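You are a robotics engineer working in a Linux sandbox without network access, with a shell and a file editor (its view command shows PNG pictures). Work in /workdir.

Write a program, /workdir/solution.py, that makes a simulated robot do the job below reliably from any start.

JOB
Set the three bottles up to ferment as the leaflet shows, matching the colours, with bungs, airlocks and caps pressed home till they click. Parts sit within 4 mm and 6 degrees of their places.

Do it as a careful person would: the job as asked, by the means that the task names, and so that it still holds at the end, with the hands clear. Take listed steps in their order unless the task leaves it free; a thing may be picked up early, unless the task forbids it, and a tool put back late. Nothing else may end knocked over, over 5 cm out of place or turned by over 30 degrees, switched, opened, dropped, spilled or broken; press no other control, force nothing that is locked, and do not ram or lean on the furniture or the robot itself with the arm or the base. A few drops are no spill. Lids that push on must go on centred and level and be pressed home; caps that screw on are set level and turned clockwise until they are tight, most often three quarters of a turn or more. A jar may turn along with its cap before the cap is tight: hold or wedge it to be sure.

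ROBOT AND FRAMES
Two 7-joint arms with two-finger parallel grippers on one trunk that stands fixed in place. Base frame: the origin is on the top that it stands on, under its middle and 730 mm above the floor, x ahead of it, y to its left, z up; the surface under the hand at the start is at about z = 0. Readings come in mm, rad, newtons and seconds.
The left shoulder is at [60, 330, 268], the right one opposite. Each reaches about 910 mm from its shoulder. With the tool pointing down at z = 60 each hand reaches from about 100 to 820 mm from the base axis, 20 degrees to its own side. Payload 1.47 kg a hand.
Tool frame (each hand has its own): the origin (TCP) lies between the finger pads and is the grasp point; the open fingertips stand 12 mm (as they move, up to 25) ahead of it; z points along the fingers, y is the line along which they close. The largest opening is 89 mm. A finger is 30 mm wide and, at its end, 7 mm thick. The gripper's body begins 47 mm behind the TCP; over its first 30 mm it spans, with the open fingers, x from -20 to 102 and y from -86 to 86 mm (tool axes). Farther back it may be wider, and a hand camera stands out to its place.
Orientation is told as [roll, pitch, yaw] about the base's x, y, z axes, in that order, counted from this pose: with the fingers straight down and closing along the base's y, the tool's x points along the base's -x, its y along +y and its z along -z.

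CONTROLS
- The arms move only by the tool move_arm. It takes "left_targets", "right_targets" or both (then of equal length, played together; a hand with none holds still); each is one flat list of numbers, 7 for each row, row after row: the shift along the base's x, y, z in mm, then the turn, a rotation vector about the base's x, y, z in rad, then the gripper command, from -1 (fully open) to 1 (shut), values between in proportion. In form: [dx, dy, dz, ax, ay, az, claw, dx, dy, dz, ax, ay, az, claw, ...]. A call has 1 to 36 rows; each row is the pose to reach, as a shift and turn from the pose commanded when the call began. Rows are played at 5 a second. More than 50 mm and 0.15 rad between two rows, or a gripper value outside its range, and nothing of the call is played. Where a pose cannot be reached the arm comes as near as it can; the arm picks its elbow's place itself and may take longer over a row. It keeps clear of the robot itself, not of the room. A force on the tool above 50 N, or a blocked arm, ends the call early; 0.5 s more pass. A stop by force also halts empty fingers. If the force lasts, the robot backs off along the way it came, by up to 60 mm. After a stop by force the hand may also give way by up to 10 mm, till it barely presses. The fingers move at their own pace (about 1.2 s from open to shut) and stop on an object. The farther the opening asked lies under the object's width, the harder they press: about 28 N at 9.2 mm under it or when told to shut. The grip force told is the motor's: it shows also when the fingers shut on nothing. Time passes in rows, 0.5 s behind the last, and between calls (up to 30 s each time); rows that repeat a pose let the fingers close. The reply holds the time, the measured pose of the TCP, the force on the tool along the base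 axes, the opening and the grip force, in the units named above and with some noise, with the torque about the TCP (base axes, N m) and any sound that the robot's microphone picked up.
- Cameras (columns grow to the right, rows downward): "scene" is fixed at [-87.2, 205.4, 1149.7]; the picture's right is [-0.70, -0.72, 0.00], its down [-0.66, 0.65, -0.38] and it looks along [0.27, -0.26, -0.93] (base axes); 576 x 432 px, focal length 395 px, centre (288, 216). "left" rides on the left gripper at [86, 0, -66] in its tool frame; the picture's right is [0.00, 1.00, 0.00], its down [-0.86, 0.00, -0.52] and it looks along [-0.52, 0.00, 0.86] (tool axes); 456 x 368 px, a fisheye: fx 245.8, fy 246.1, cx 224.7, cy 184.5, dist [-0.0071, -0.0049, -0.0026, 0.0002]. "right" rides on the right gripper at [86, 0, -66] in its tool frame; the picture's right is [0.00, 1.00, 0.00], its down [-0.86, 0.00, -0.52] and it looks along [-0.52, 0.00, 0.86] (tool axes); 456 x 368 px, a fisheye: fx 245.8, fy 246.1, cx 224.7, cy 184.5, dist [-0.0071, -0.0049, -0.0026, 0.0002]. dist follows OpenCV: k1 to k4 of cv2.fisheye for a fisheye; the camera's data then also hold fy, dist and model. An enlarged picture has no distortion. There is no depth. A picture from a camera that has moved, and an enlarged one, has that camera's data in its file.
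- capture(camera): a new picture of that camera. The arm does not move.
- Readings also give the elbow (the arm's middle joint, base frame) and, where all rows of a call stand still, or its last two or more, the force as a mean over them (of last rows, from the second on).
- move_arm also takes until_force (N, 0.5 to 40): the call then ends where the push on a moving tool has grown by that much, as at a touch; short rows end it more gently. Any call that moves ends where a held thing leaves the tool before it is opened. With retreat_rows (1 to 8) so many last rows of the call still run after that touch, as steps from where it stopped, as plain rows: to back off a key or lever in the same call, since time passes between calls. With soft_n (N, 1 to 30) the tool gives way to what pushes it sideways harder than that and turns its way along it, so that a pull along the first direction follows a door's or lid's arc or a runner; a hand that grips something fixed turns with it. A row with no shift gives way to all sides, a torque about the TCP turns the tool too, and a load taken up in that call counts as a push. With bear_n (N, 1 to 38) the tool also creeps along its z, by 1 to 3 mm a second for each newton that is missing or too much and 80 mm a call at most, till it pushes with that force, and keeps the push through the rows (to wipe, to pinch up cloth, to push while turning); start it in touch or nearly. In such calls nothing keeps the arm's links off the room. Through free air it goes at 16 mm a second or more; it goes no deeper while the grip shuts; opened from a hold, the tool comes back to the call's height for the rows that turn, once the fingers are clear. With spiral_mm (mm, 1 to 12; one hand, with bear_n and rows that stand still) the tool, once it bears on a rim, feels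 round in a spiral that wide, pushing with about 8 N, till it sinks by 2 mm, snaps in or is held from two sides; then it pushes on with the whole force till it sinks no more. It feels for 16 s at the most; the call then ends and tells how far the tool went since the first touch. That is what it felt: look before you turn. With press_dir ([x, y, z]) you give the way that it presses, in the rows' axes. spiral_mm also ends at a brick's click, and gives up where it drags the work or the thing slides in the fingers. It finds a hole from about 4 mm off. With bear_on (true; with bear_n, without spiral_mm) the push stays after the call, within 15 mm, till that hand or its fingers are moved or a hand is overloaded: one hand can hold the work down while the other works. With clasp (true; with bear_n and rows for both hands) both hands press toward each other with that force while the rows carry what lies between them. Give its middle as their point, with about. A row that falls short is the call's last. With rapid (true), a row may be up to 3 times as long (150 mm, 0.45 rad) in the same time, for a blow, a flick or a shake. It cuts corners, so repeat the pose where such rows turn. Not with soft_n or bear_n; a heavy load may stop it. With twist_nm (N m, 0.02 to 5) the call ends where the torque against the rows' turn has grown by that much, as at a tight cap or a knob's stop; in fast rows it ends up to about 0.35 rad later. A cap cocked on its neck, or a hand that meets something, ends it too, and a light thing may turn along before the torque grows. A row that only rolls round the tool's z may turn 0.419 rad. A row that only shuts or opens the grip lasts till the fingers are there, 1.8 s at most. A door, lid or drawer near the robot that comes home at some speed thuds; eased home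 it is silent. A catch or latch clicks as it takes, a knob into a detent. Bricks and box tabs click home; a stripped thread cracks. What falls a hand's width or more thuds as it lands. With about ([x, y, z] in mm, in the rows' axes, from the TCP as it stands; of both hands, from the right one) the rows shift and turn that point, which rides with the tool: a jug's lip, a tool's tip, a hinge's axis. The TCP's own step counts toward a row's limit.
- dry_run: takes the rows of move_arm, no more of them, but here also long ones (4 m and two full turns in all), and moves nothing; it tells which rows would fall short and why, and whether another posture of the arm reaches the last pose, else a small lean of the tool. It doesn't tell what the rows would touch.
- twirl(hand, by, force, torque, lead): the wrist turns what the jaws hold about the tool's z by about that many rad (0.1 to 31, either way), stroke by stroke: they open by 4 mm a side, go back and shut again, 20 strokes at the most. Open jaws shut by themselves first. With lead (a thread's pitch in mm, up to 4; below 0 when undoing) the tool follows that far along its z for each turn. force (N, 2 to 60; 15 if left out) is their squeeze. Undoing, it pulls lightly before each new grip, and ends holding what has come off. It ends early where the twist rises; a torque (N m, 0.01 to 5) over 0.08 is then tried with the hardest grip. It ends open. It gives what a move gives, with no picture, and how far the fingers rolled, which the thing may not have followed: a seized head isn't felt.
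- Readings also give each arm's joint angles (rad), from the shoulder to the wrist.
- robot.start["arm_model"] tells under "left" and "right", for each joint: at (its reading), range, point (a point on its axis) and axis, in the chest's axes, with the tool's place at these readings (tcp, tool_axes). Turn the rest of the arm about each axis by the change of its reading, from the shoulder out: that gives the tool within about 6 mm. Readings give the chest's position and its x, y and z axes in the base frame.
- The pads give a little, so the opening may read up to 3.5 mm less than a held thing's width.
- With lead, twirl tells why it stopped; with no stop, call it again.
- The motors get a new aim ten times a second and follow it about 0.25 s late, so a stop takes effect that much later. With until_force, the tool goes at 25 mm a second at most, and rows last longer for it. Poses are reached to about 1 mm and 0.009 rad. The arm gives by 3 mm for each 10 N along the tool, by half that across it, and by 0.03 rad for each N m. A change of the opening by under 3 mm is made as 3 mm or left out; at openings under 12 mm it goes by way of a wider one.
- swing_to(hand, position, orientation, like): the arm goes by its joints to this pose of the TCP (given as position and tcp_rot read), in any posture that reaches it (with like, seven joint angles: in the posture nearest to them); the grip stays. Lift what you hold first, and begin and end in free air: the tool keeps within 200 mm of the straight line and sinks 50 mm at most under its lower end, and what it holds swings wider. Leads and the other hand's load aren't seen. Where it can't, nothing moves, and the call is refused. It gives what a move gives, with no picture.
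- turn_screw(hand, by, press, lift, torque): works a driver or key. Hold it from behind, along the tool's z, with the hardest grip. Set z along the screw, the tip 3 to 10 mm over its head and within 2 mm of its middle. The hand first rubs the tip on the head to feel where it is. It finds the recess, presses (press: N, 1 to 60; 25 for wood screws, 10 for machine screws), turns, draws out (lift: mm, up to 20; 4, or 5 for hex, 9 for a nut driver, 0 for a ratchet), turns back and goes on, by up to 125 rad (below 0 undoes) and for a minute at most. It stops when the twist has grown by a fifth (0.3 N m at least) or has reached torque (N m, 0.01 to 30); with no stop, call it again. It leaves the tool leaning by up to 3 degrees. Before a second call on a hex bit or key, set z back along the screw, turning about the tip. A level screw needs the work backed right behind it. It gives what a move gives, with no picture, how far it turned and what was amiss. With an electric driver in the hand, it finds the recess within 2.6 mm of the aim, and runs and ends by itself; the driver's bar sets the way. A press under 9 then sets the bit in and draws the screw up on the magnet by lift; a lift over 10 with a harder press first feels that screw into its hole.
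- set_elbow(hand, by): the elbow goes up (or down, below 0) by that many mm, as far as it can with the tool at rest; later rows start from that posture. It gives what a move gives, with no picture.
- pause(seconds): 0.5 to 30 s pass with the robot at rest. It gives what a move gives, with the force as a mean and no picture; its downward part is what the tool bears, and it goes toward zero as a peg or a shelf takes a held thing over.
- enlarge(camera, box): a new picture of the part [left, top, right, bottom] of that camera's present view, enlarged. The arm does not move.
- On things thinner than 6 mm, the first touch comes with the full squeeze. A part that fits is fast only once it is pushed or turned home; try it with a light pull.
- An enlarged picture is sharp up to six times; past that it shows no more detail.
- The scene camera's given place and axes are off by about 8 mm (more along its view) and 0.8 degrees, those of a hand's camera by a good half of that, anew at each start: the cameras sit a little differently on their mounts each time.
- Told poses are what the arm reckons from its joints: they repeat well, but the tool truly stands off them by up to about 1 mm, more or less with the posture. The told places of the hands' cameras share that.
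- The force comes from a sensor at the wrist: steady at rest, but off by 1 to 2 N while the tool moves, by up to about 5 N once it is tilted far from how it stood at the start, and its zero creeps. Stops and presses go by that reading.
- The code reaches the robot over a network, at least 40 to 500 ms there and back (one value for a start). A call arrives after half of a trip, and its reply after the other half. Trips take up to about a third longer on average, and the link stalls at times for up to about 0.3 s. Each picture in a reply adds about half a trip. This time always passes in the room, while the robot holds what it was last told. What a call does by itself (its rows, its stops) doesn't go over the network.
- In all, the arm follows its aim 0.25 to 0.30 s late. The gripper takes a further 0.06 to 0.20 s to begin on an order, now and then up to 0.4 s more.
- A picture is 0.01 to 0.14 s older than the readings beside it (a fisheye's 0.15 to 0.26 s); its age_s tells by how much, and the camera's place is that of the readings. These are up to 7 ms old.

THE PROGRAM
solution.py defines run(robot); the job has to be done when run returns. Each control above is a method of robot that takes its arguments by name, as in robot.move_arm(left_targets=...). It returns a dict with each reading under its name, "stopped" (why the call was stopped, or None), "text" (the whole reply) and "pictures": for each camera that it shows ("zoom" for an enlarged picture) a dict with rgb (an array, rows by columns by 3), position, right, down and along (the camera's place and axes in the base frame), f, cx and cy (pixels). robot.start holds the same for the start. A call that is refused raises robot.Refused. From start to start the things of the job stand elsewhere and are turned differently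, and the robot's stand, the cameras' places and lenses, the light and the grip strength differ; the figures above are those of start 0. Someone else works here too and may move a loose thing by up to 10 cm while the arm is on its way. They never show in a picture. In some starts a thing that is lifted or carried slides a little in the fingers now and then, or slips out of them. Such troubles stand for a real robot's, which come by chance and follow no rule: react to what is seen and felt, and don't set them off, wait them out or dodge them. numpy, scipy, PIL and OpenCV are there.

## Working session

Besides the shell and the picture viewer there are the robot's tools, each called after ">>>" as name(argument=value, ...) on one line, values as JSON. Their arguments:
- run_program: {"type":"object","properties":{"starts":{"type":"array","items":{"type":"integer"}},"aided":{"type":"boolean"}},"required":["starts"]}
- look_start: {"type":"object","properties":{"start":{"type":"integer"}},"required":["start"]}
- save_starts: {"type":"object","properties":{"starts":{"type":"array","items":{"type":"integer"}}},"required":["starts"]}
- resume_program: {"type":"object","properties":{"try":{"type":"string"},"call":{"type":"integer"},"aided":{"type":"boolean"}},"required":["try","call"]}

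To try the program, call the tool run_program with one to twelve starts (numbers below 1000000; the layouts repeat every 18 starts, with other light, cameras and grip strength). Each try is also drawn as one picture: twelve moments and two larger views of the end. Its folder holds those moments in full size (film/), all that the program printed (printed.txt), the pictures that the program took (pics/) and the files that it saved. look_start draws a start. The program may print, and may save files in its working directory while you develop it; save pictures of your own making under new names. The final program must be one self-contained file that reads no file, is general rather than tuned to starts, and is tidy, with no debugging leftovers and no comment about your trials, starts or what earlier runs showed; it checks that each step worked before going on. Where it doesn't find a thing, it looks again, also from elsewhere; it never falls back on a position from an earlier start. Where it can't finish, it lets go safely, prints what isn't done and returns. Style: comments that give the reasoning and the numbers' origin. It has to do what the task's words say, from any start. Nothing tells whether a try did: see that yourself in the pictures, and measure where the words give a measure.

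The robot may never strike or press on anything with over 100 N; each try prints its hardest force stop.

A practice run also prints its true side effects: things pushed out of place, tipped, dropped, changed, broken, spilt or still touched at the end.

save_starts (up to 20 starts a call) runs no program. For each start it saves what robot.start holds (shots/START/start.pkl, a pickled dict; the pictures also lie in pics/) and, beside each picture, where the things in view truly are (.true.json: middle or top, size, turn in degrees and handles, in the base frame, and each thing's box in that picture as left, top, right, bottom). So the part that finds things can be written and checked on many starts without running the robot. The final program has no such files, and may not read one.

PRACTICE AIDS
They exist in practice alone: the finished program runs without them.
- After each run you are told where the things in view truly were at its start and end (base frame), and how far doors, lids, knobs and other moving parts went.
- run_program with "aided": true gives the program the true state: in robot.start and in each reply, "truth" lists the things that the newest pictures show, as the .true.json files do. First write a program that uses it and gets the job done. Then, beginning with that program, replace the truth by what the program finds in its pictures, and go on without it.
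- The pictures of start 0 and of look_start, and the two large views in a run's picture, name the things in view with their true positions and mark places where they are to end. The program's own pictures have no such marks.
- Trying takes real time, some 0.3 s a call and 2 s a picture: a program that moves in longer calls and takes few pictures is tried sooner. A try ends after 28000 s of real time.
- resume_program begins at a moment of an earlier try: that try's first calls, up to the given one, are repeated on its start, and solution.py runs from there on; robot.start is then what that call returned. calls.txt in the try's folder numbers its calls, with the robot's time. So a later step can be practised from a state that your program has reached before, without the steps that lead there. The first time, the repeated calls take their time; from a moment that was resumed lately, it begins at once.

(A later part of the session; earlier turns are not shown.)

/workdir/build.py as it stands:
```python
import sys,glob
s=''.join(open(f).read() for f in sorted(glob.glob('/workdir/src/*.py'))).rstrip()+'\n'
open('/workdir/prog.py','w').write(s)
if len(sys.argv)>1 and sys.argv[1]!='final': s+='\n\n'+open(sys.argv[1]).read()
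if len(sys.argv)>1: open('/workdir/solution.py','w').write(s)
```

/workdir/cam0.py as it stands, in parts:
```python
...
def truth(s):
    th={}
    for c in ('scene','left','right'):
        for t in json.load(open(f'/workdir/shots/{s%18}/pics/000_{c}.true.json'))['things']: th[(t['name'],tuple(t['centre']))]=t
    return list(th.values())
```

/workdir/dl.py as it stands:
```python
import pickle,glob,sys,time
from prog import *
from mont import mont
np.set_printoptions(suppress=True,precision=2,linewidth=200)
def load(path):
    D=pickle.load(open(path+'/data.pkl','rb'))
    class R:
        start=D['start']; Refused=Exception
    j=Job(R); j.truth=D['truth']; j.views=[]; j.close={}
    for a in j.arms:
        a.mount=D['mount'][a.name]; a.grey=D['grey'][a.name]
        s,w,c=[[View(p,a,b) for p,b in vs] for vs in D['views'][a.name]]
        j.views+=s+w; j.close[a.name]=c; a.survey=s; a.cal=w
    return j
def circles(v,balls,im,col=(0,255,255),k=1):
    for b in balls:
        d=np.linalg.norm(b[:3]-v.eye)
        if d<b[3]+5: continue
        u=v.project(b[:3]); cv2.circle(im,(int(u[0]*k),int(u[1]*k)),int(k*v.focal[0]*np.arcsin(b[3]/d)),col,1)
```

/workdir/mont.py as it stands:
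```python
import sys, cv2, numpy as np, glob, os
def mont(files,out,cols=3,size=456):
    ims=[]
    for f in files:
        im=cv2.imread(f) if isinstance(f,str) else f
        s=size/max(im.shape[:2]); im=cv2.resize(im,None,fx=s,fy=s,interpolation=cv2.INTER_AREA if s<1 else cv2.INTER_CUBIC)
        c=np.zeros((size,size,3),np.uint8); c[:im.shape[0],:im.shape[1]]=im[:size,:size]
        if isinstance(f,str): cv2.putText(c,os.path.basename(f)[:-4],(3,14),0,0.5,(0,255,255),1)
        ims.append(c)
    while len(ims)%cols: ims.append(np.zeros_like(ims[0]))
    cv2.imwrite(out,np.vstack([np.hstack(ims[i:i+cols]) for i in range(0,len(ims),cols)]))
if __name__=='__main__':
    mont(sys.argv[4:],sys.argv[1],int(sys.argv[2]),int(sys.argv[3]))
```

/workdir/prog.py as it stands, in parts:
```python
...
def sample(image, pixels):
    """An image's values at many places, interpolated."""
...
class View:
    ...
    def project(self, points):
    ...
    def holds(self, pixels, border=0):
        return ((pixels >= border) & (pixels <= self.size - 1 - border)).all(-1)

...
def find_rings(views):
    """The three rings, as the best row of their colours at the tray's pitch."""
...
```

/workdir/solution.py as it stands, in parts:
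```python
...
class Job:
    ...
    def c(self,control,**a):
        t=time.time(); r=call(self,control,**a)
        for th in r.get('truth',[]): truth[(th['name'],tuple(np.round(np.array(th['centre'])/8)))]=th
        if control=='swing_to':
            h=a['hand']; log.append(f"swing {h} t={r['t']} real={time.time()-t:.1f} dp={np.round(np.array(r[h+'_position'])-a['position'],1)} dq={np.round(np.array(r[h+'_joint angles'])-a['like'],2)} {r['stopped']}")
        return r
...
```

>>> run_program(starts=[117,119,120,121,122,123,124,125], aided=true)

```text
start 117: the program ran to its end; ended at 145 s after 114 calls; force stops 0; side effects: none; picture: runs/016_start117/film.png
truly, at the start (base frame, mm): plum wine bottle middle [219.0, 620.0, 75.0], turned 156.0 degrees; airlock float middle [141.0, -26.0, 24.0], turned 132.0 degrees; cider bottle middle [272.0, 419.0, 75.0], turned -92.0 degrees; airlock float middle [427.0, 252.0, 24.0], turned -15.0 degrees; gooseberry wine bottle middle [171.0, 514.0, 75.0], turned 12.0 degrees; airlock float middle [83.0, 45.0, 24.0], turned -7.0 degrees; thermometer middle [280.0, -275.0, 84.0], turned -90.0 degrees; purple bung middle [431.0, 371.0, 15.0], turned 179.0 degrees; airlock middle [336.0, 204.0, 34.0], turned -6.0 degrees; dust cap middle [418.0, 156.0, 8.0], turned -119.0 degrees; yellow bung middle [521.0, 175.0, 15.0], turned -70.0 degrees; airlock middle [219.0, -99.0, 16.0], turned -21.0 degrees; dust cap middle [84.0, -189.0, 8.0], turned -50.0 degrees; green bung middle [175.0, 246.0, 15.0], turned -154.0 degrees; airlock middle [359.0, -113.0, 16.0], turned 3.0 degrees; dust cap middle [412.0, -108.0, 8.0], turned -30.0 degrees
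truly, at the end (base frame, mm): plum wine bottle middle [219.0, 620.0, 75.0], turned 156.0 degrees; airlock float middle [141.0, -26.0, 24.0], turned 132.0 degrees; cider bottle middle [272.0, 419.0, 75.0], turned -92.0 degrees; airlock float middle [427.0, 252.0, 24.0], turned -15.0 degrees; gooseberry wine bottle middle [171.0, 514.0, 75.0], turned 12.0 degrees; airlock float middle [83.0, 45.0, 24.0], turned -7.0 degrees; thermometer middle [280.0, -275.0, 84.0], turned -90.0 degrees; purple bung middle [431.0, 371.0, 15.0], turned 179.0 degrees; airlock middle [336.0, 204.0, 34.0], turned -6.0 degrees; dust cap middle [418.0, 156.0, 8.0], turned -119.0 degrees; yellow bung middle [521.0, 175.0, 15.0], turned -70.0 degrees; airlock middle [219.0, -99.0, 16.0], turned -21.0 degrees; dust cap middle [84.0, -189.0, 8.0], turned -50.0 degrees; green bung middle [175.0, 246.0, 15.0], turned -154.0 degrees; airlock middle [359.0, -113.0, 16.0], turned 3.0 degrees; dust cap middle [412.0, -108.0, 8.0], turned -30.0 degrees
left [290.4 255.   19. ] 0.09
right [289.7  45.5  19. ] 0.1

start 119: the program ran to its end; ended at 133 s after 110 calls; force stops 0; side effects: none; picture: runs/016_start119/film.png
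truly, at the start (base frame, mm): plum wine bottle middle [403.0, 338.0, 75.0], turned 167.0 degrees; airlock float middle [243.0, -1.0, 24.0], turned -93.0 degrees; cider bottle middle [180.0, 391.0, 75.0], turned -97.0 degrees; airlock float middle [593.0, 35.0, 24.0], turned -72.0 degrees; gooseberry wine bottle middle [65.0, 218.0, 75.0], turned -121.0 degrees; airlock float middle [313.0, -171.0, 24.0], turned 56.0 degrees; thermometer middle [500.0, -319.0, 84.0], turned -81.0 degrees; purple bung middle [296.0, 251.0, 15.0], turned 105.0 degrees; airlock middle [333.0, -411.0, 16.0], turned -126.0 degrees; dust cap middle [581.0, 108.0, 8.0], turned 72.0 degrees; yellow bung middle [191.0, 137.0, 15.0], turned -16.0 degrees; airlock middle [170.0, -81.0, 16.0], turned -81.0 degrees; dust cap middle [127.0, -40.0, 8.0], turned -8.0 degrees; green bung middle [305.0, 160.0, 15.0], turned -172.0 degrees; airlock middle [422.0, -217.0, 16.0], turned 77.0 degrees; dust cap middle [270.0, -234.0, 8.0], turned 167.0 degrees
truly, at the end (base frame, mm): plum wine bottle middle [403.0, 338.0, 75.0], turned 167.0 degrees; airlock float middle [243.0, -1.0, 24.0], turned -93.0 degrees; cider bottle middle [180.0, 391.0, 75.0], turned -97.0 degrees; airlock float middle [593.0, 35.0, 24.0], turned -72.0 degrees; gooseberry wine bottle middle [65.0, 218.0, 75.0], turned -121.0 degrees; airlock float middle [313.0, -171.0, 24.0], turned 56.0 degrees; thermometer middle [500.0, -319.0, 84.0], turned -81.0 degrees; purple bung middle [296.0, 251.0, 15.0], turned 105.0 degrees; airlock middle [333.0, -411.0, 16.0], turned -126.0 degrees; dust cap middle [581.0, 108.0, 8.0], turned 72.0 degrees; yellow bung middle [191.0, 137.0, 15.0], turned -16.0 degrees; airlock middle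 [170.0, -81.0, 16.0], turned -81.0 degrees; dust cap middle [127.0, -40.0, 8.0], turned -8.0 degrees; green bung middle [305.0, 160.0, 15.0], turned -172.0 degrees; airlock middle [422.0, -217.0, 16.0], turned 77.0 degrees; dust cap middle [270.0, -234.0, 8.0], turned 167.0 degrees
left [390.1 204.8  19. ] 0.09
right [389.7  -4.6  19. ] 0.13

start 120: the program ran to its end; ended at 134 s after 111 calls; force stops 0; side effects: none; picture: runs/016_start120/film.png
truly, at the start (base frame, mm): plum wine bottle middle [543.0, 201.0, 75.0], turned -22.0 degrees; airlock float middle [465.0, 119.0, 24.0], turned -124.0 degrees; cider bottle middle [502.0, 488.0, 75.0], turned -92.0 degrees; airlock float middle [108.0, -60.0, 24.0], turned -124.0 degrees; gooseberry wine bottle middle [241.0, 385.0, 75.0], turned -43.0 degrees; airlock float middle [212.0, 230.0, 24.0], turned 79.0 degrees; thermometer middle [334.0, -216.0, 84.0], turned -86.0 degrees; purple bung middle [352.0, 504.0, 15.0], turned 158.0 degrees; airlock middle [488.0, 54.0, 16.0], turned 41.0 degrees; dust cap middle [149.0, -173.0, 8.0], turned -15.0 degrees; yellow bung middle [307.0, 183.0, 15.0], turned -65.0 degrees; airlock middle [471.0, -89.0, 16.0], turned 120.0 degrees; dust cap middle [165.0, 84.0, 8.0], turned -141.0 degrees; green bung middle [288.0, 116.0, 15.0], turned 58.0 degrees; airlock middle [500.0, -34.0, 16.0], turned 173.0 degrees; dust cap middle [478.0, -284.0, 8.0], turned 129.0 degrees
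truly, at the end (base frame, mm): plum wine bottle middle [543.0, 201.0, 75.0], turned -22.0 degrees; airlock float middle [465.0, 119.0, 24.0], turned -124.0 degrees; cider bottle middle [502.0, 488.0, 75.0], turned -92.0 degrees; airlock float middle [108.0, -60.0, 24.0], turned -124.0 degrees; gooseberry wine bottle middle [241.0, 385.0, 75.0], turned -43.0 degrees; airlock float middle [212.0, 230.0, 24.0], turned 79.0 degrees; thermometer middle [334.0, -216.0, 84.0], turned -86.0 degrees; purple bung middle [352.0, 504.0, 15.0], turned 158.0 degrees; airlock middle [488.0, 54.0, 16.0], turned 41.0 degrees; dust cap middle [149.0, -173.0, 8.0], turned -15.0 degrees; yellow bung middle [307.0, 183.0, 15.0], turned -65.0 degrees; airlock middle [471.0, -89.0, 16.0], turned 120.0 degrees; dust cap middle [165.0, 84.0, 8.0], turned -141.0 degrees; green bung middle [288.0, 116.0, 15.0], turned 58.0 degrees; airlock middle [500.0, -34.0, 16.0], turned 173.0 degrees; dust cap middle [478.0, -284.0, 8.0], turned 129.0 degrees
left [390.6 304.4  19. ] 0.09
right [390.4  95.6  19. ] 0.11

start 121: the program ran to its end; ended at 121 s after 108 calls; force stops 0; side effects: none; picture: runs/016_start121/film.png
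truly, at the start (base frame, mm): plum wine bottle middle [484.0, 178.0, 75.0], turned -113.0 degrees; airlock float middle [310.0, -218.0, 24.0], turned 64.0 degrees; cider bottle middle [419.0, 400.0, 75.0], turned -80.0 degrees; airlock float middle [503.0, 91.0, 24.0], turned -103.0 degrees; gooseberry wine bottle middle [508.0, 479.0, 75.0], turned 175.0 degrees; airlock float middle [222.0, 172.0, 24.0], turned -108.0 degrees; thermometer middle [449.0, -431.0, 84.0], turned -71.0 degrees; purple bung middle [286.0, 44.0, 15.0], turned -123.0 degrees; airlock middle [474.0, -112.0, 16.0], turned -7.0 degrees; dust cap middle [476.0, -176.0, 8.0], turned -9.0 degrees; yellow bung middle [289.0, 304.0, 15.0], turned 67.0 degrees; airlock middle [206.0, 86.0, 16.0], turned 87.0 degrees; dust cap middle [177.0, 23.0, 8.0], turned 41.0 degrees; green bung middle [215.0, 311.0, 15.0], turned -134.0 degrees; airlock middle [283.0, -316.0, 16.0], turned -87.0 degrees; dust cap middle [225.0, -228.0, 8.0], turned -52.0 degrees
truly, at the end (base frame, mm): plum wine bottle middle [484.0, 178.0, 75.0], turned -113.0 degrees; airlock float middle [310.0, -218.0, 24.0], turned 64.0 degrees; cider bottle middle [419.0, 400.0, 75.0], turned -80.0 degrees; airlock float middle [503.0, 91.0, 24.0], turned -103.0 degrees; gooseberry wine bottle middle [508.0, 479.0, 75.0], turned 175.0 degrees; airlock float middle [222.0, 172.0, 24.0], turned -108.0 degrees; thermometer middle [449.0, -431.0, 84.0], turned -71.0 degrees; purple bung middle [286.0, 44.0, 15.0], turned -123.0 degrees; airlock middle [474.0, -112.0, 16.0], turned -7.0 degrees; dust cap middle [476.0, -176.0, 8.0], turned -9.0 degrees; yellow bung middle [289.0, 304.0, 15.0], turned 67.0 degrees; airlock middle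 [206.0, 86.0, 16.0], turned 87.0 degrees; dust cap middle [177.0, 23.0, 8.0], turned 41.0 degrees; green bung middle [215.0, 311.0, 15.0], turned -134.0 degrees; airlock middle [283.0, -316.0, 16.0], turned -87.0 degrees; dust cap middle [225.0, -228.0, 8.0], turned -52.0 degrees
left [389.4 104.8  19. ] 0.09
right [ 390.2 -105.6   19. ] 0.12

start 122: the program ran to its end; ended at 139 s after 108 calls; force stops 0; side effects: none; picture: runs/016_start122/film.png
truly, at the start (base frame, mm): plum wine bottle middle [411.0, 467.0, 75.0], turned 20.0 degrees; airlock float middle [139.0, -100.0, 24.0], turned -6.0 degrees; cider bottle middle [191.0, 318.0, 75.0], turned -64.0 degrees; airlock float middle [489.0, -7.0, 24.0], turned 48.0 degrees; gooseberry wine bottle middle [532.0, 167.0, 75.0], turned -36.0 degrees; airlock float middle [478.0, -52.0, 24.0], turned 17.0 degrees; thermometer middle [358.0, -424.0, 84.0], turned -87.0 degrees; purple bung middle [365.0, 323.0, 15.0], turned -113.0 degrees; airlock middle [293.0, -343.0, 16.0], turned 158.0 degrees; dust cap middle [450.0, -260.0, 8.0], turned -79.0 degrees; yellow bung middle [107.0, -55.0, 15.0], turned 177.0 degrees; airlock middle [254.0, -218.0, 16.0], turned -111.0 degrees; dust cap middle [186.0, -331.0, 8.0], turned 173.0 degrees; green bung middle [312.0, 222.0, 15.0], turned 83.0 degrees; airlock middle [308.0, -104.0, 19.0], turned -91.0 degrees; dust cap middle [475.0, -335.0, 8.0], turned 66.0 degrees
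truly, at the end (base frame, mm): plum wine bottle middle [411.0, 467.0, 75.0], turned 20.0 degrees; airlock float middle [139.0, -100.0, 24.0], turned -6.0 degrees; cider bottle middle [191.0, 318.0, 75.0], turned -64.0 degrees; airlock float middle [489.0, -7.0, 24.0], turned 48.0 degrees; gooseberry wine bottle middle [532.0, 167.0, 75.0], turned -36.0 degrees; airlock float middle [478.0, -52.0, 24.0], turned 17.0 degrees; thermometer middle [358.0, -424.0, 84.0], turned -87.0 degrees; purple bung middle [365.0, 323.0, 15.0], turned -113.0 degrees; airlock middle [293.0, -343.0, 16.0], turned 158.0 degrees; dust cap middle [450.0, -260.0, 8.0], turned -79.0 degrees; yellow bung middle [107.0, -55.0, 15.0], turned 177.0 degrees; airlock middle [254.0, -218.0, 16.0], turned -111.0 degrees; dust cap middle [186.0, -331.0, 8.0], turned 173.0 degrees; green bung middle [312.0, 222.0, 15.0], turned 83.0 degrees; airlock middle [308.0, -104.0, 19.0], turned -91.0 degrees; dust cap middle [475.0, -335.0, 8.0], turned 66.0 degrees
left [391.  104.7  19. ] 0.14
right [ 389.5 -105.5   19. ] 0.07

start 123: the program ran to its end; ended at 108 s after 109 calls; force stops 0; side effects: none; picture: runs/016_start123/film.png
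truly, at the start (base frame, mm): plum wine bottle middle [254.0, 399.0, 75.0], turned 58.0 degrees; airlock float middle [54.0, -77.0, 24.0], turned -68.0 degrees; cider bottle middle [191.0, 67.0, 75.0], turned 141.0 degrees; airlock float middle [252.0, -229.0, 24.0], turned 179.0 degrees; gooseberry wine bottle middle [484.0, 65.0, 75.0], turned -98.0 degrees; airlock float middle [162.0, -78.0, 24.0], turned -49.0 degrees; thermometer middle [327.0, -417.0, 84.0], turned -95.0 degrees; purple bung middle [426.0, -60.0, 15.0], turned 106.0 degrees; airlock middle [242.0, -161.0, 16.0], turned -133.0 degrees; dust cap middle [463.0, -267.0, 8.0], turned 155.0 degrees; yellow bung middle [393.0, 366.0, 15.0], turned 159.0 degrees; airlock middle [393.0, 31.0, 34.0], turned 143.0 degrees; dust cap middle [226.0, -78.0, 8.0], turned 177.0 degrees; green bung middle [553.0, 163.0, 15.0], turned -175.0 degrees; airlock middle [355.0, -457.0, 16.0], turned -126.0 degrees; dust cap middle [243.0, -324.0, 8.0], turned 99.0 degrees
truly, at the end (base frame, mm): plum wine bottle middle [254.0, 399.0, 75.0], turned 58.0 degrees; airlock float middle [54.0, -77.0, 24.0], turned -68.0 degrees; cider bottle middle [191.0, 67.0, 75.0], turned 141.0 degrees; airlock float middle [252.0, -229.0, 24.0], turned 179.0 degrees; gooseberry wine bottle middle [484.0, 65.0, 75.0], turned -98.0 degrees; airlock float middle [162.0, -78.0, 24.0], turned -49.0 degrees; thermometer middle [327.0, -417.0, 84.0], turned -95.0 degrees; purple bung middle [426.0, -60.0, 15.0], turned 106.0 degrees; airlock middle [242.0, -161.0, 16.0], turned -133.0 degrees; dust cap middle [463.0, -267.0, 8.0], turned 155.0 degrees; yellow bung middle [393.0, 366.0, 15.0], turned 159.0 degrees; airlock middle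 [393.0, 31.0, 34.0], turned 143.0 degrees; dust cap middle [226.0, -78.0, 8.0], turned 177.0 degrees; green bung middle [553.0, 163.0, 15.0], turned -175.0 degrees; airlock middle [355.0, -457.0, 16.0], turned -126.0 degrees; dust cap middle [243.0, -324.0, 8.0], turned 99.0 degrees
left [340.7 154.6  19. ] 0.14
right [340.6 -55.4  19. ] 0.18

start 124: the program ran to its end; ended at 121 s after 108 calls; force stops 0; side effects: none; picture: runs/016_start124/film.png
truly, at the start (base frame, mm): plum wine bottle middle [412.0, 351.0, 75.0], turned 128.0 degrees; airlock float middle [269.0, -171.0, 24.0], turned -70.0 degrees; cider bottle middle [156.0, 213.0, 75.0], turned 153.0 degrees; airlock float middle [478.0, 61.0, 24.0], turned -133.0 degrees; gooseberry wine bottle middle [226.0, 325.0, 75.0], turned -83.0 degrees; airlock float middle [252.0, -27.0, 24.0], turned 115.0 degrees; thermometer middle [398.0, -467.0, 84.0], turned -62.0 degrees; purple bung middle [234.0, 160.0, 15.0], turned -179.0 degrees; airlock middle [172.0, 4.0, 16.0], turned -159.0 degrees; dust cap middle [191.0, -202.0, 8.0], turned 94.0 degrees; yellow bung middle [470.0, 256.0, 15.0], turned -153.0 degrees; airlock middle [134.0, -140.0, 16.0], turned -67.0 degrees; dust cap middle [479.0, -390.0, 8.0], turned 47.0 degrees; green bung middle [478.0, 182.0, 15.0], turned 71.0 degrees; airlock middle [401.0, -336.0, 19.0], turned 58.0 degrees; dust cap middle [205.0, -95.0, 8.0], turned 86.0 degrees
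truly, at the end (base frame, mm): plum wine bottle middle [412.0, 351.0, 75.0], turned 128.0 degrees; airlock float middle [269.0, -171.0, 24.0], turned -70.0 degrees; cider bottle middle [156.0, 213.0, 75.0], turned 153.0 degrees; airlock float middle [478.0, 61.0, 24.0], turned -133.0 degrees; gooseberry wine bottle middle [226.0, 325.0, 75.0], turned -83.0 degrees; airlock float middle [252.0, -27.0, 24.0], turned 115.0 degrees; thermometer middle [398.0, -467.0, 84.0], turned -62.0 degrees; purple bung middle [234.0, 160.0, 15.0], turned -179.0 degrees; airlock middle [172.0, 4.0, 16.0], turned -159.0 degrees; dust cap middle [191.0, -202.0, 8.0], turned 94.0 degrees; yellow bung middle [470.0, 256.0, 15.0], turned -153.0 degrees; airlock middle [134.0, -140.0, 16.0], turned -67.0 degrees; dust cap middle [479.0, -390.0, 8.0], turned 47.0 degrees; green bung middle [478.0, 182.0, 15.0], turned 71.0 degrees; airlock middle [401.0, -336.0, 19.0], turned 58.0 degrees; dust cap middle [205.0, -95.0, 8.0], turned 86.0 degrees
left [389.3 104.9  19. ] 0.12
right [ 389.9 -104.9   19. ] 0.1

start 125: the program ran to its end; ended at 126 s after 109 calls; force stops 0; side effects: none; picture: runs/016_start125/film.png
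truly, at the start (base frame, mm): plum wine bottle middle [340.0, 382.0, 75.0], turned -50.0 degrees; airlock float middle [456.0, 169.0, 24.0], turned 112.0 degrees; cider bottle middle [168.0, 214.0, 75.0], turned 30.0 degrees; airlock float middle [193.0, 30.0, 24.0], turned 176.0 degrees; gooseberry wine bottle middle [257.0, 530.0, 75.0], turned 123.0 degrees; airlock float middle [187.0, 120.0, 24.0], turned -105.0 degrees; thermometer middle [345.0, -321.0, 84.0], turned -93.0 degrees; purple bung middle [594.0, 143.0, 15.0], turned -150.0 degrees; airlock middle [264.0, 14.0, 16.0], turned -85.0 degrees; dust cap middle [181.0, -338.0, 8.0], turned 37.0 degrees; yellow bung middle [461.0, 381.0, 15.0], turned -51.0 degrees; airlock middle [524.0, 18.0, 16.0], turned 67.0 degrees; dust cap middle [233.0, -86.0, 8.0], turned -164.0 degrees; green bung middle [250.0, 107.0, 15.0], turned -78.0 degrees; airlock middle [203.0, -275.0, 16.0], turned 174.0 degrees; dust cap middle [469.0, -139.0, 8.0], turned -157.0 degrees
truly, at the end (base frame, mm): plum wine bottle middle [340.0, 382.0, 75.0], turned -50.0 degrees; airlock float middle [456.0, 169.0, 24.0], turned 112.0 degrees; cider bottle middle [168.0, 214.0, 75.0], turned 30.0 degrees; airlock float middle [193.0, 30.0, 24.0], turned 176.0 degrees; gooseberry wine bottle middle [257.0, 530.0, 75.0], turned 123.0 degrees; airlock float middle [187.0, 120.0, 24.0], turned -105.0 degrees; thermometer middle [345.0, -321.0, 84.0], turned -93.0 degrees; purple bung middle [594.0, 143.0, 15.0], turned -150.0 degrees; airlock middle [264.0, 14.0, 16.0], turned -85.0 degrees; dust cap middle [181.0, -338.0, 8.0], turned 37.0 degrees; yellow bung middle [461.0, 381.0, 15.0], turned -51.0 degrees; airlock middle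 [524.0, 18.0, 16.0], turned 67.0 degrees; dust cap middle [233.0, -86.0, 8.0], turned -164.0 degrees; green bung middle [250.0, 107.0, 15.0], turned -78.0 degrees; airlock middle [203.0, -275.0, 16.0], turned 174.0 degrees; dust cap middle [469.0, -139.0, 8.0], turned -157.0 degrees
left [390.3 205.4  19. ] 0.07
right [388.9  -6.   19. ] 0.17
```

```bash
cd /workdir
ls -d runs/01[456]_* | wc -l; cat src/h_job.py | sed -n 1,30p
cat >> dl.py <<'EOF'
RUNS=sorted(glob.glob('/workdir/runs/01[456]_start*'),key=lambda p:int(p.split('start')[-1])%18)
def ortho(views,z,x0,x1,y0,y1,res,step=50,gain=110):
    X,Y=np.meshgrid(np.arange(x1,x0,-res),np.arange(y1,y0,-res),indexing='ij'); P=np.dstack([X,Y,0*X+z]); st=[]
    for v in views:
        u=v.project(P); c=sample(v.image,u); c[~(v.holds(u,3)&(u[...,1]<330 if v.bend else True))]=np.nan; c[c.max(-1)<0.3]=np.nan; st.append(c)
    return np.uint8(np.clip(np.nan_to_num(np.nanmedian(st,0))*gain,0,255))[...,::-1].copy()
import warnings; warnings.simplefilter('ignore')
EOF
cat > t1.py <<'EOF'
from dl import *
ims=[]
for r in RUNS:
    j=load(r); m=find_rings(j.left.survey)[1].origin; m=np.round(m/10)*10
    im=ortho(j.views,0,m[0]-520,m[0]+440,m[1]-750,m[1]+750,4)
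    cv2.putText(im,r[-3:],(3,14),0,.5,(0,0,255)); ims.append(im)
    print(r[-3:],m,j.left.grey,j.right.grey,[(t['name'],t['centre'],t['size'],t.get('turn_deg',t.get('yaw'))) for t in j.truth if 'leaf' in t['name'] or 'rack' in t['name'] or 'tray' in t['name']])
print(j.truth[0])
cv2.imwrite('v/a.png',np.vstack([np.hstack((ims+[ims[0]*0]*2)[i:i+5]) for i in range(0,18,5)]))
EOF
python3 t1.py
```

```text
18
# ---------------------------------------------------------------------------- the job

# Poses round an arm's own foot as radius, bearing, height, heading and tilt (degrees), for
# the left arm; the right arm's are mirrored. The camera looks straight down at tilt 31 and
# back toward the foot at tilt 0. At 370 the hand clears everything on the top.
SURVEY = [(400, -60, 360, 0, 25), (340, -25, 370, 0, 31), (340, 5, 370, 0, 31),
          (330, 10, 370, 0, 0), (330, -20, 370, 0, 0), (350, -55, 370, 0, 0)]
OUTER_SURVEY = [(340, 40, 370, 0, 31), (330, 55, 370, 0, 0)]  # no wall stands on the left
PARKED = {"left": (280, 60, 450, 0, 0), "right": (250, 5, 480, 0, 0)}


class Job:
    def __init__(self, robot):
        self.link = Link(robot)
        self.arms = self.left, self.right = Arm(self.link, "left"), Arm(self.link, "right")
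        self.fixed = [slab(290), Box(np.array([0, -1060, 0]), (2000, 500, 2000))]
        self.rings = []

    def other(self, arm):
        return self.right if arm is self.left else self.left

    def obstacles(self, arm):
        return self.fixed + robot_obstacles(arm, self.other(arm))

    def polar_posture(self, arm, pose):
        mirror = 1 if arm is self.left else -1
        q, valid = solve_polar(arm.chain, np.multiply(pose, [1, mirror * DEGREE, 1, DEGREE, DEGREE]))
        return q[0]

    def travel(self, arm, goal):
108 [340. -50.  20.] [147. 159. 165.] [106. 114. 116.] []
109 [390. 100.  20.] [115. 117. 118.] [117. 109. 106.] []
110 [390.   0.  20.] [100. 111. 113.] [ 93.  97. 100.] []
111 [390. 200.  20.] [100. 101. 100.] [106. 110. 110.] [('airlock rack', [369.0, -179.0, 19.0], [220.0, 70.0, 38.0], -81.0)]
112 [290.   0.  20.] [120. 121. 111.] [123. 120. 109.] []
113 [390.   0.  20.] [110. 104.  99.] [115. 118. 118.] []
114 [390. 100.  20.] [104. 104. 107.] [98. 94. 90.] []
115 [390.   0.  20.] [113. 117. 119.] [109. 111. 111.] []
116 [390. -50.  20.] [114. 113. 105.] [116. 113. 106.] [('airlock rack', [431.0, -390.0, 19.0], [220.0, 70.0, 38.0], -93.0), ('leaflet', [613.0, -373.0, 133.0], [420.0, 193.0, 265.0], -92.0)]
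117 [290. 150.  20.] [100. 104. 101.] [92. 93. 89.] []
100 [390. 200.  20.] [93. 93. 92.] [ 98. 101. 100.] []
119 [390. 100.  20.] [124. 119. 116.] [124. 122. 122.] []
120 [390. 200.  20.] [102. 109. 117.] [ 93.  99. 109.] []
121 [390.   0.  20.] [103. 105. 102.] [91. 93. 93.] []
122 [390.   0.  20.] [89. 93. 87.] [87. 86. 79.] []
123 [340.  50.  20.] [107. 108. 108.] [105. 112. 116.] []
124 [390.   0.  20.] [108. 108. 103.] [122. 118. 111.] []
125 [390. 100.  20.] [107. 110. 109.] [97. 96. 93.] []
{'name': 'plum wine bottle', 'centre': [340.0, 382.0, 75.0], 'size': [62.0, 62.0, 150.0], 'yaw': -50.0, 'tilt': 0, 'foot_top_z': [0.0, 150.0]}
```

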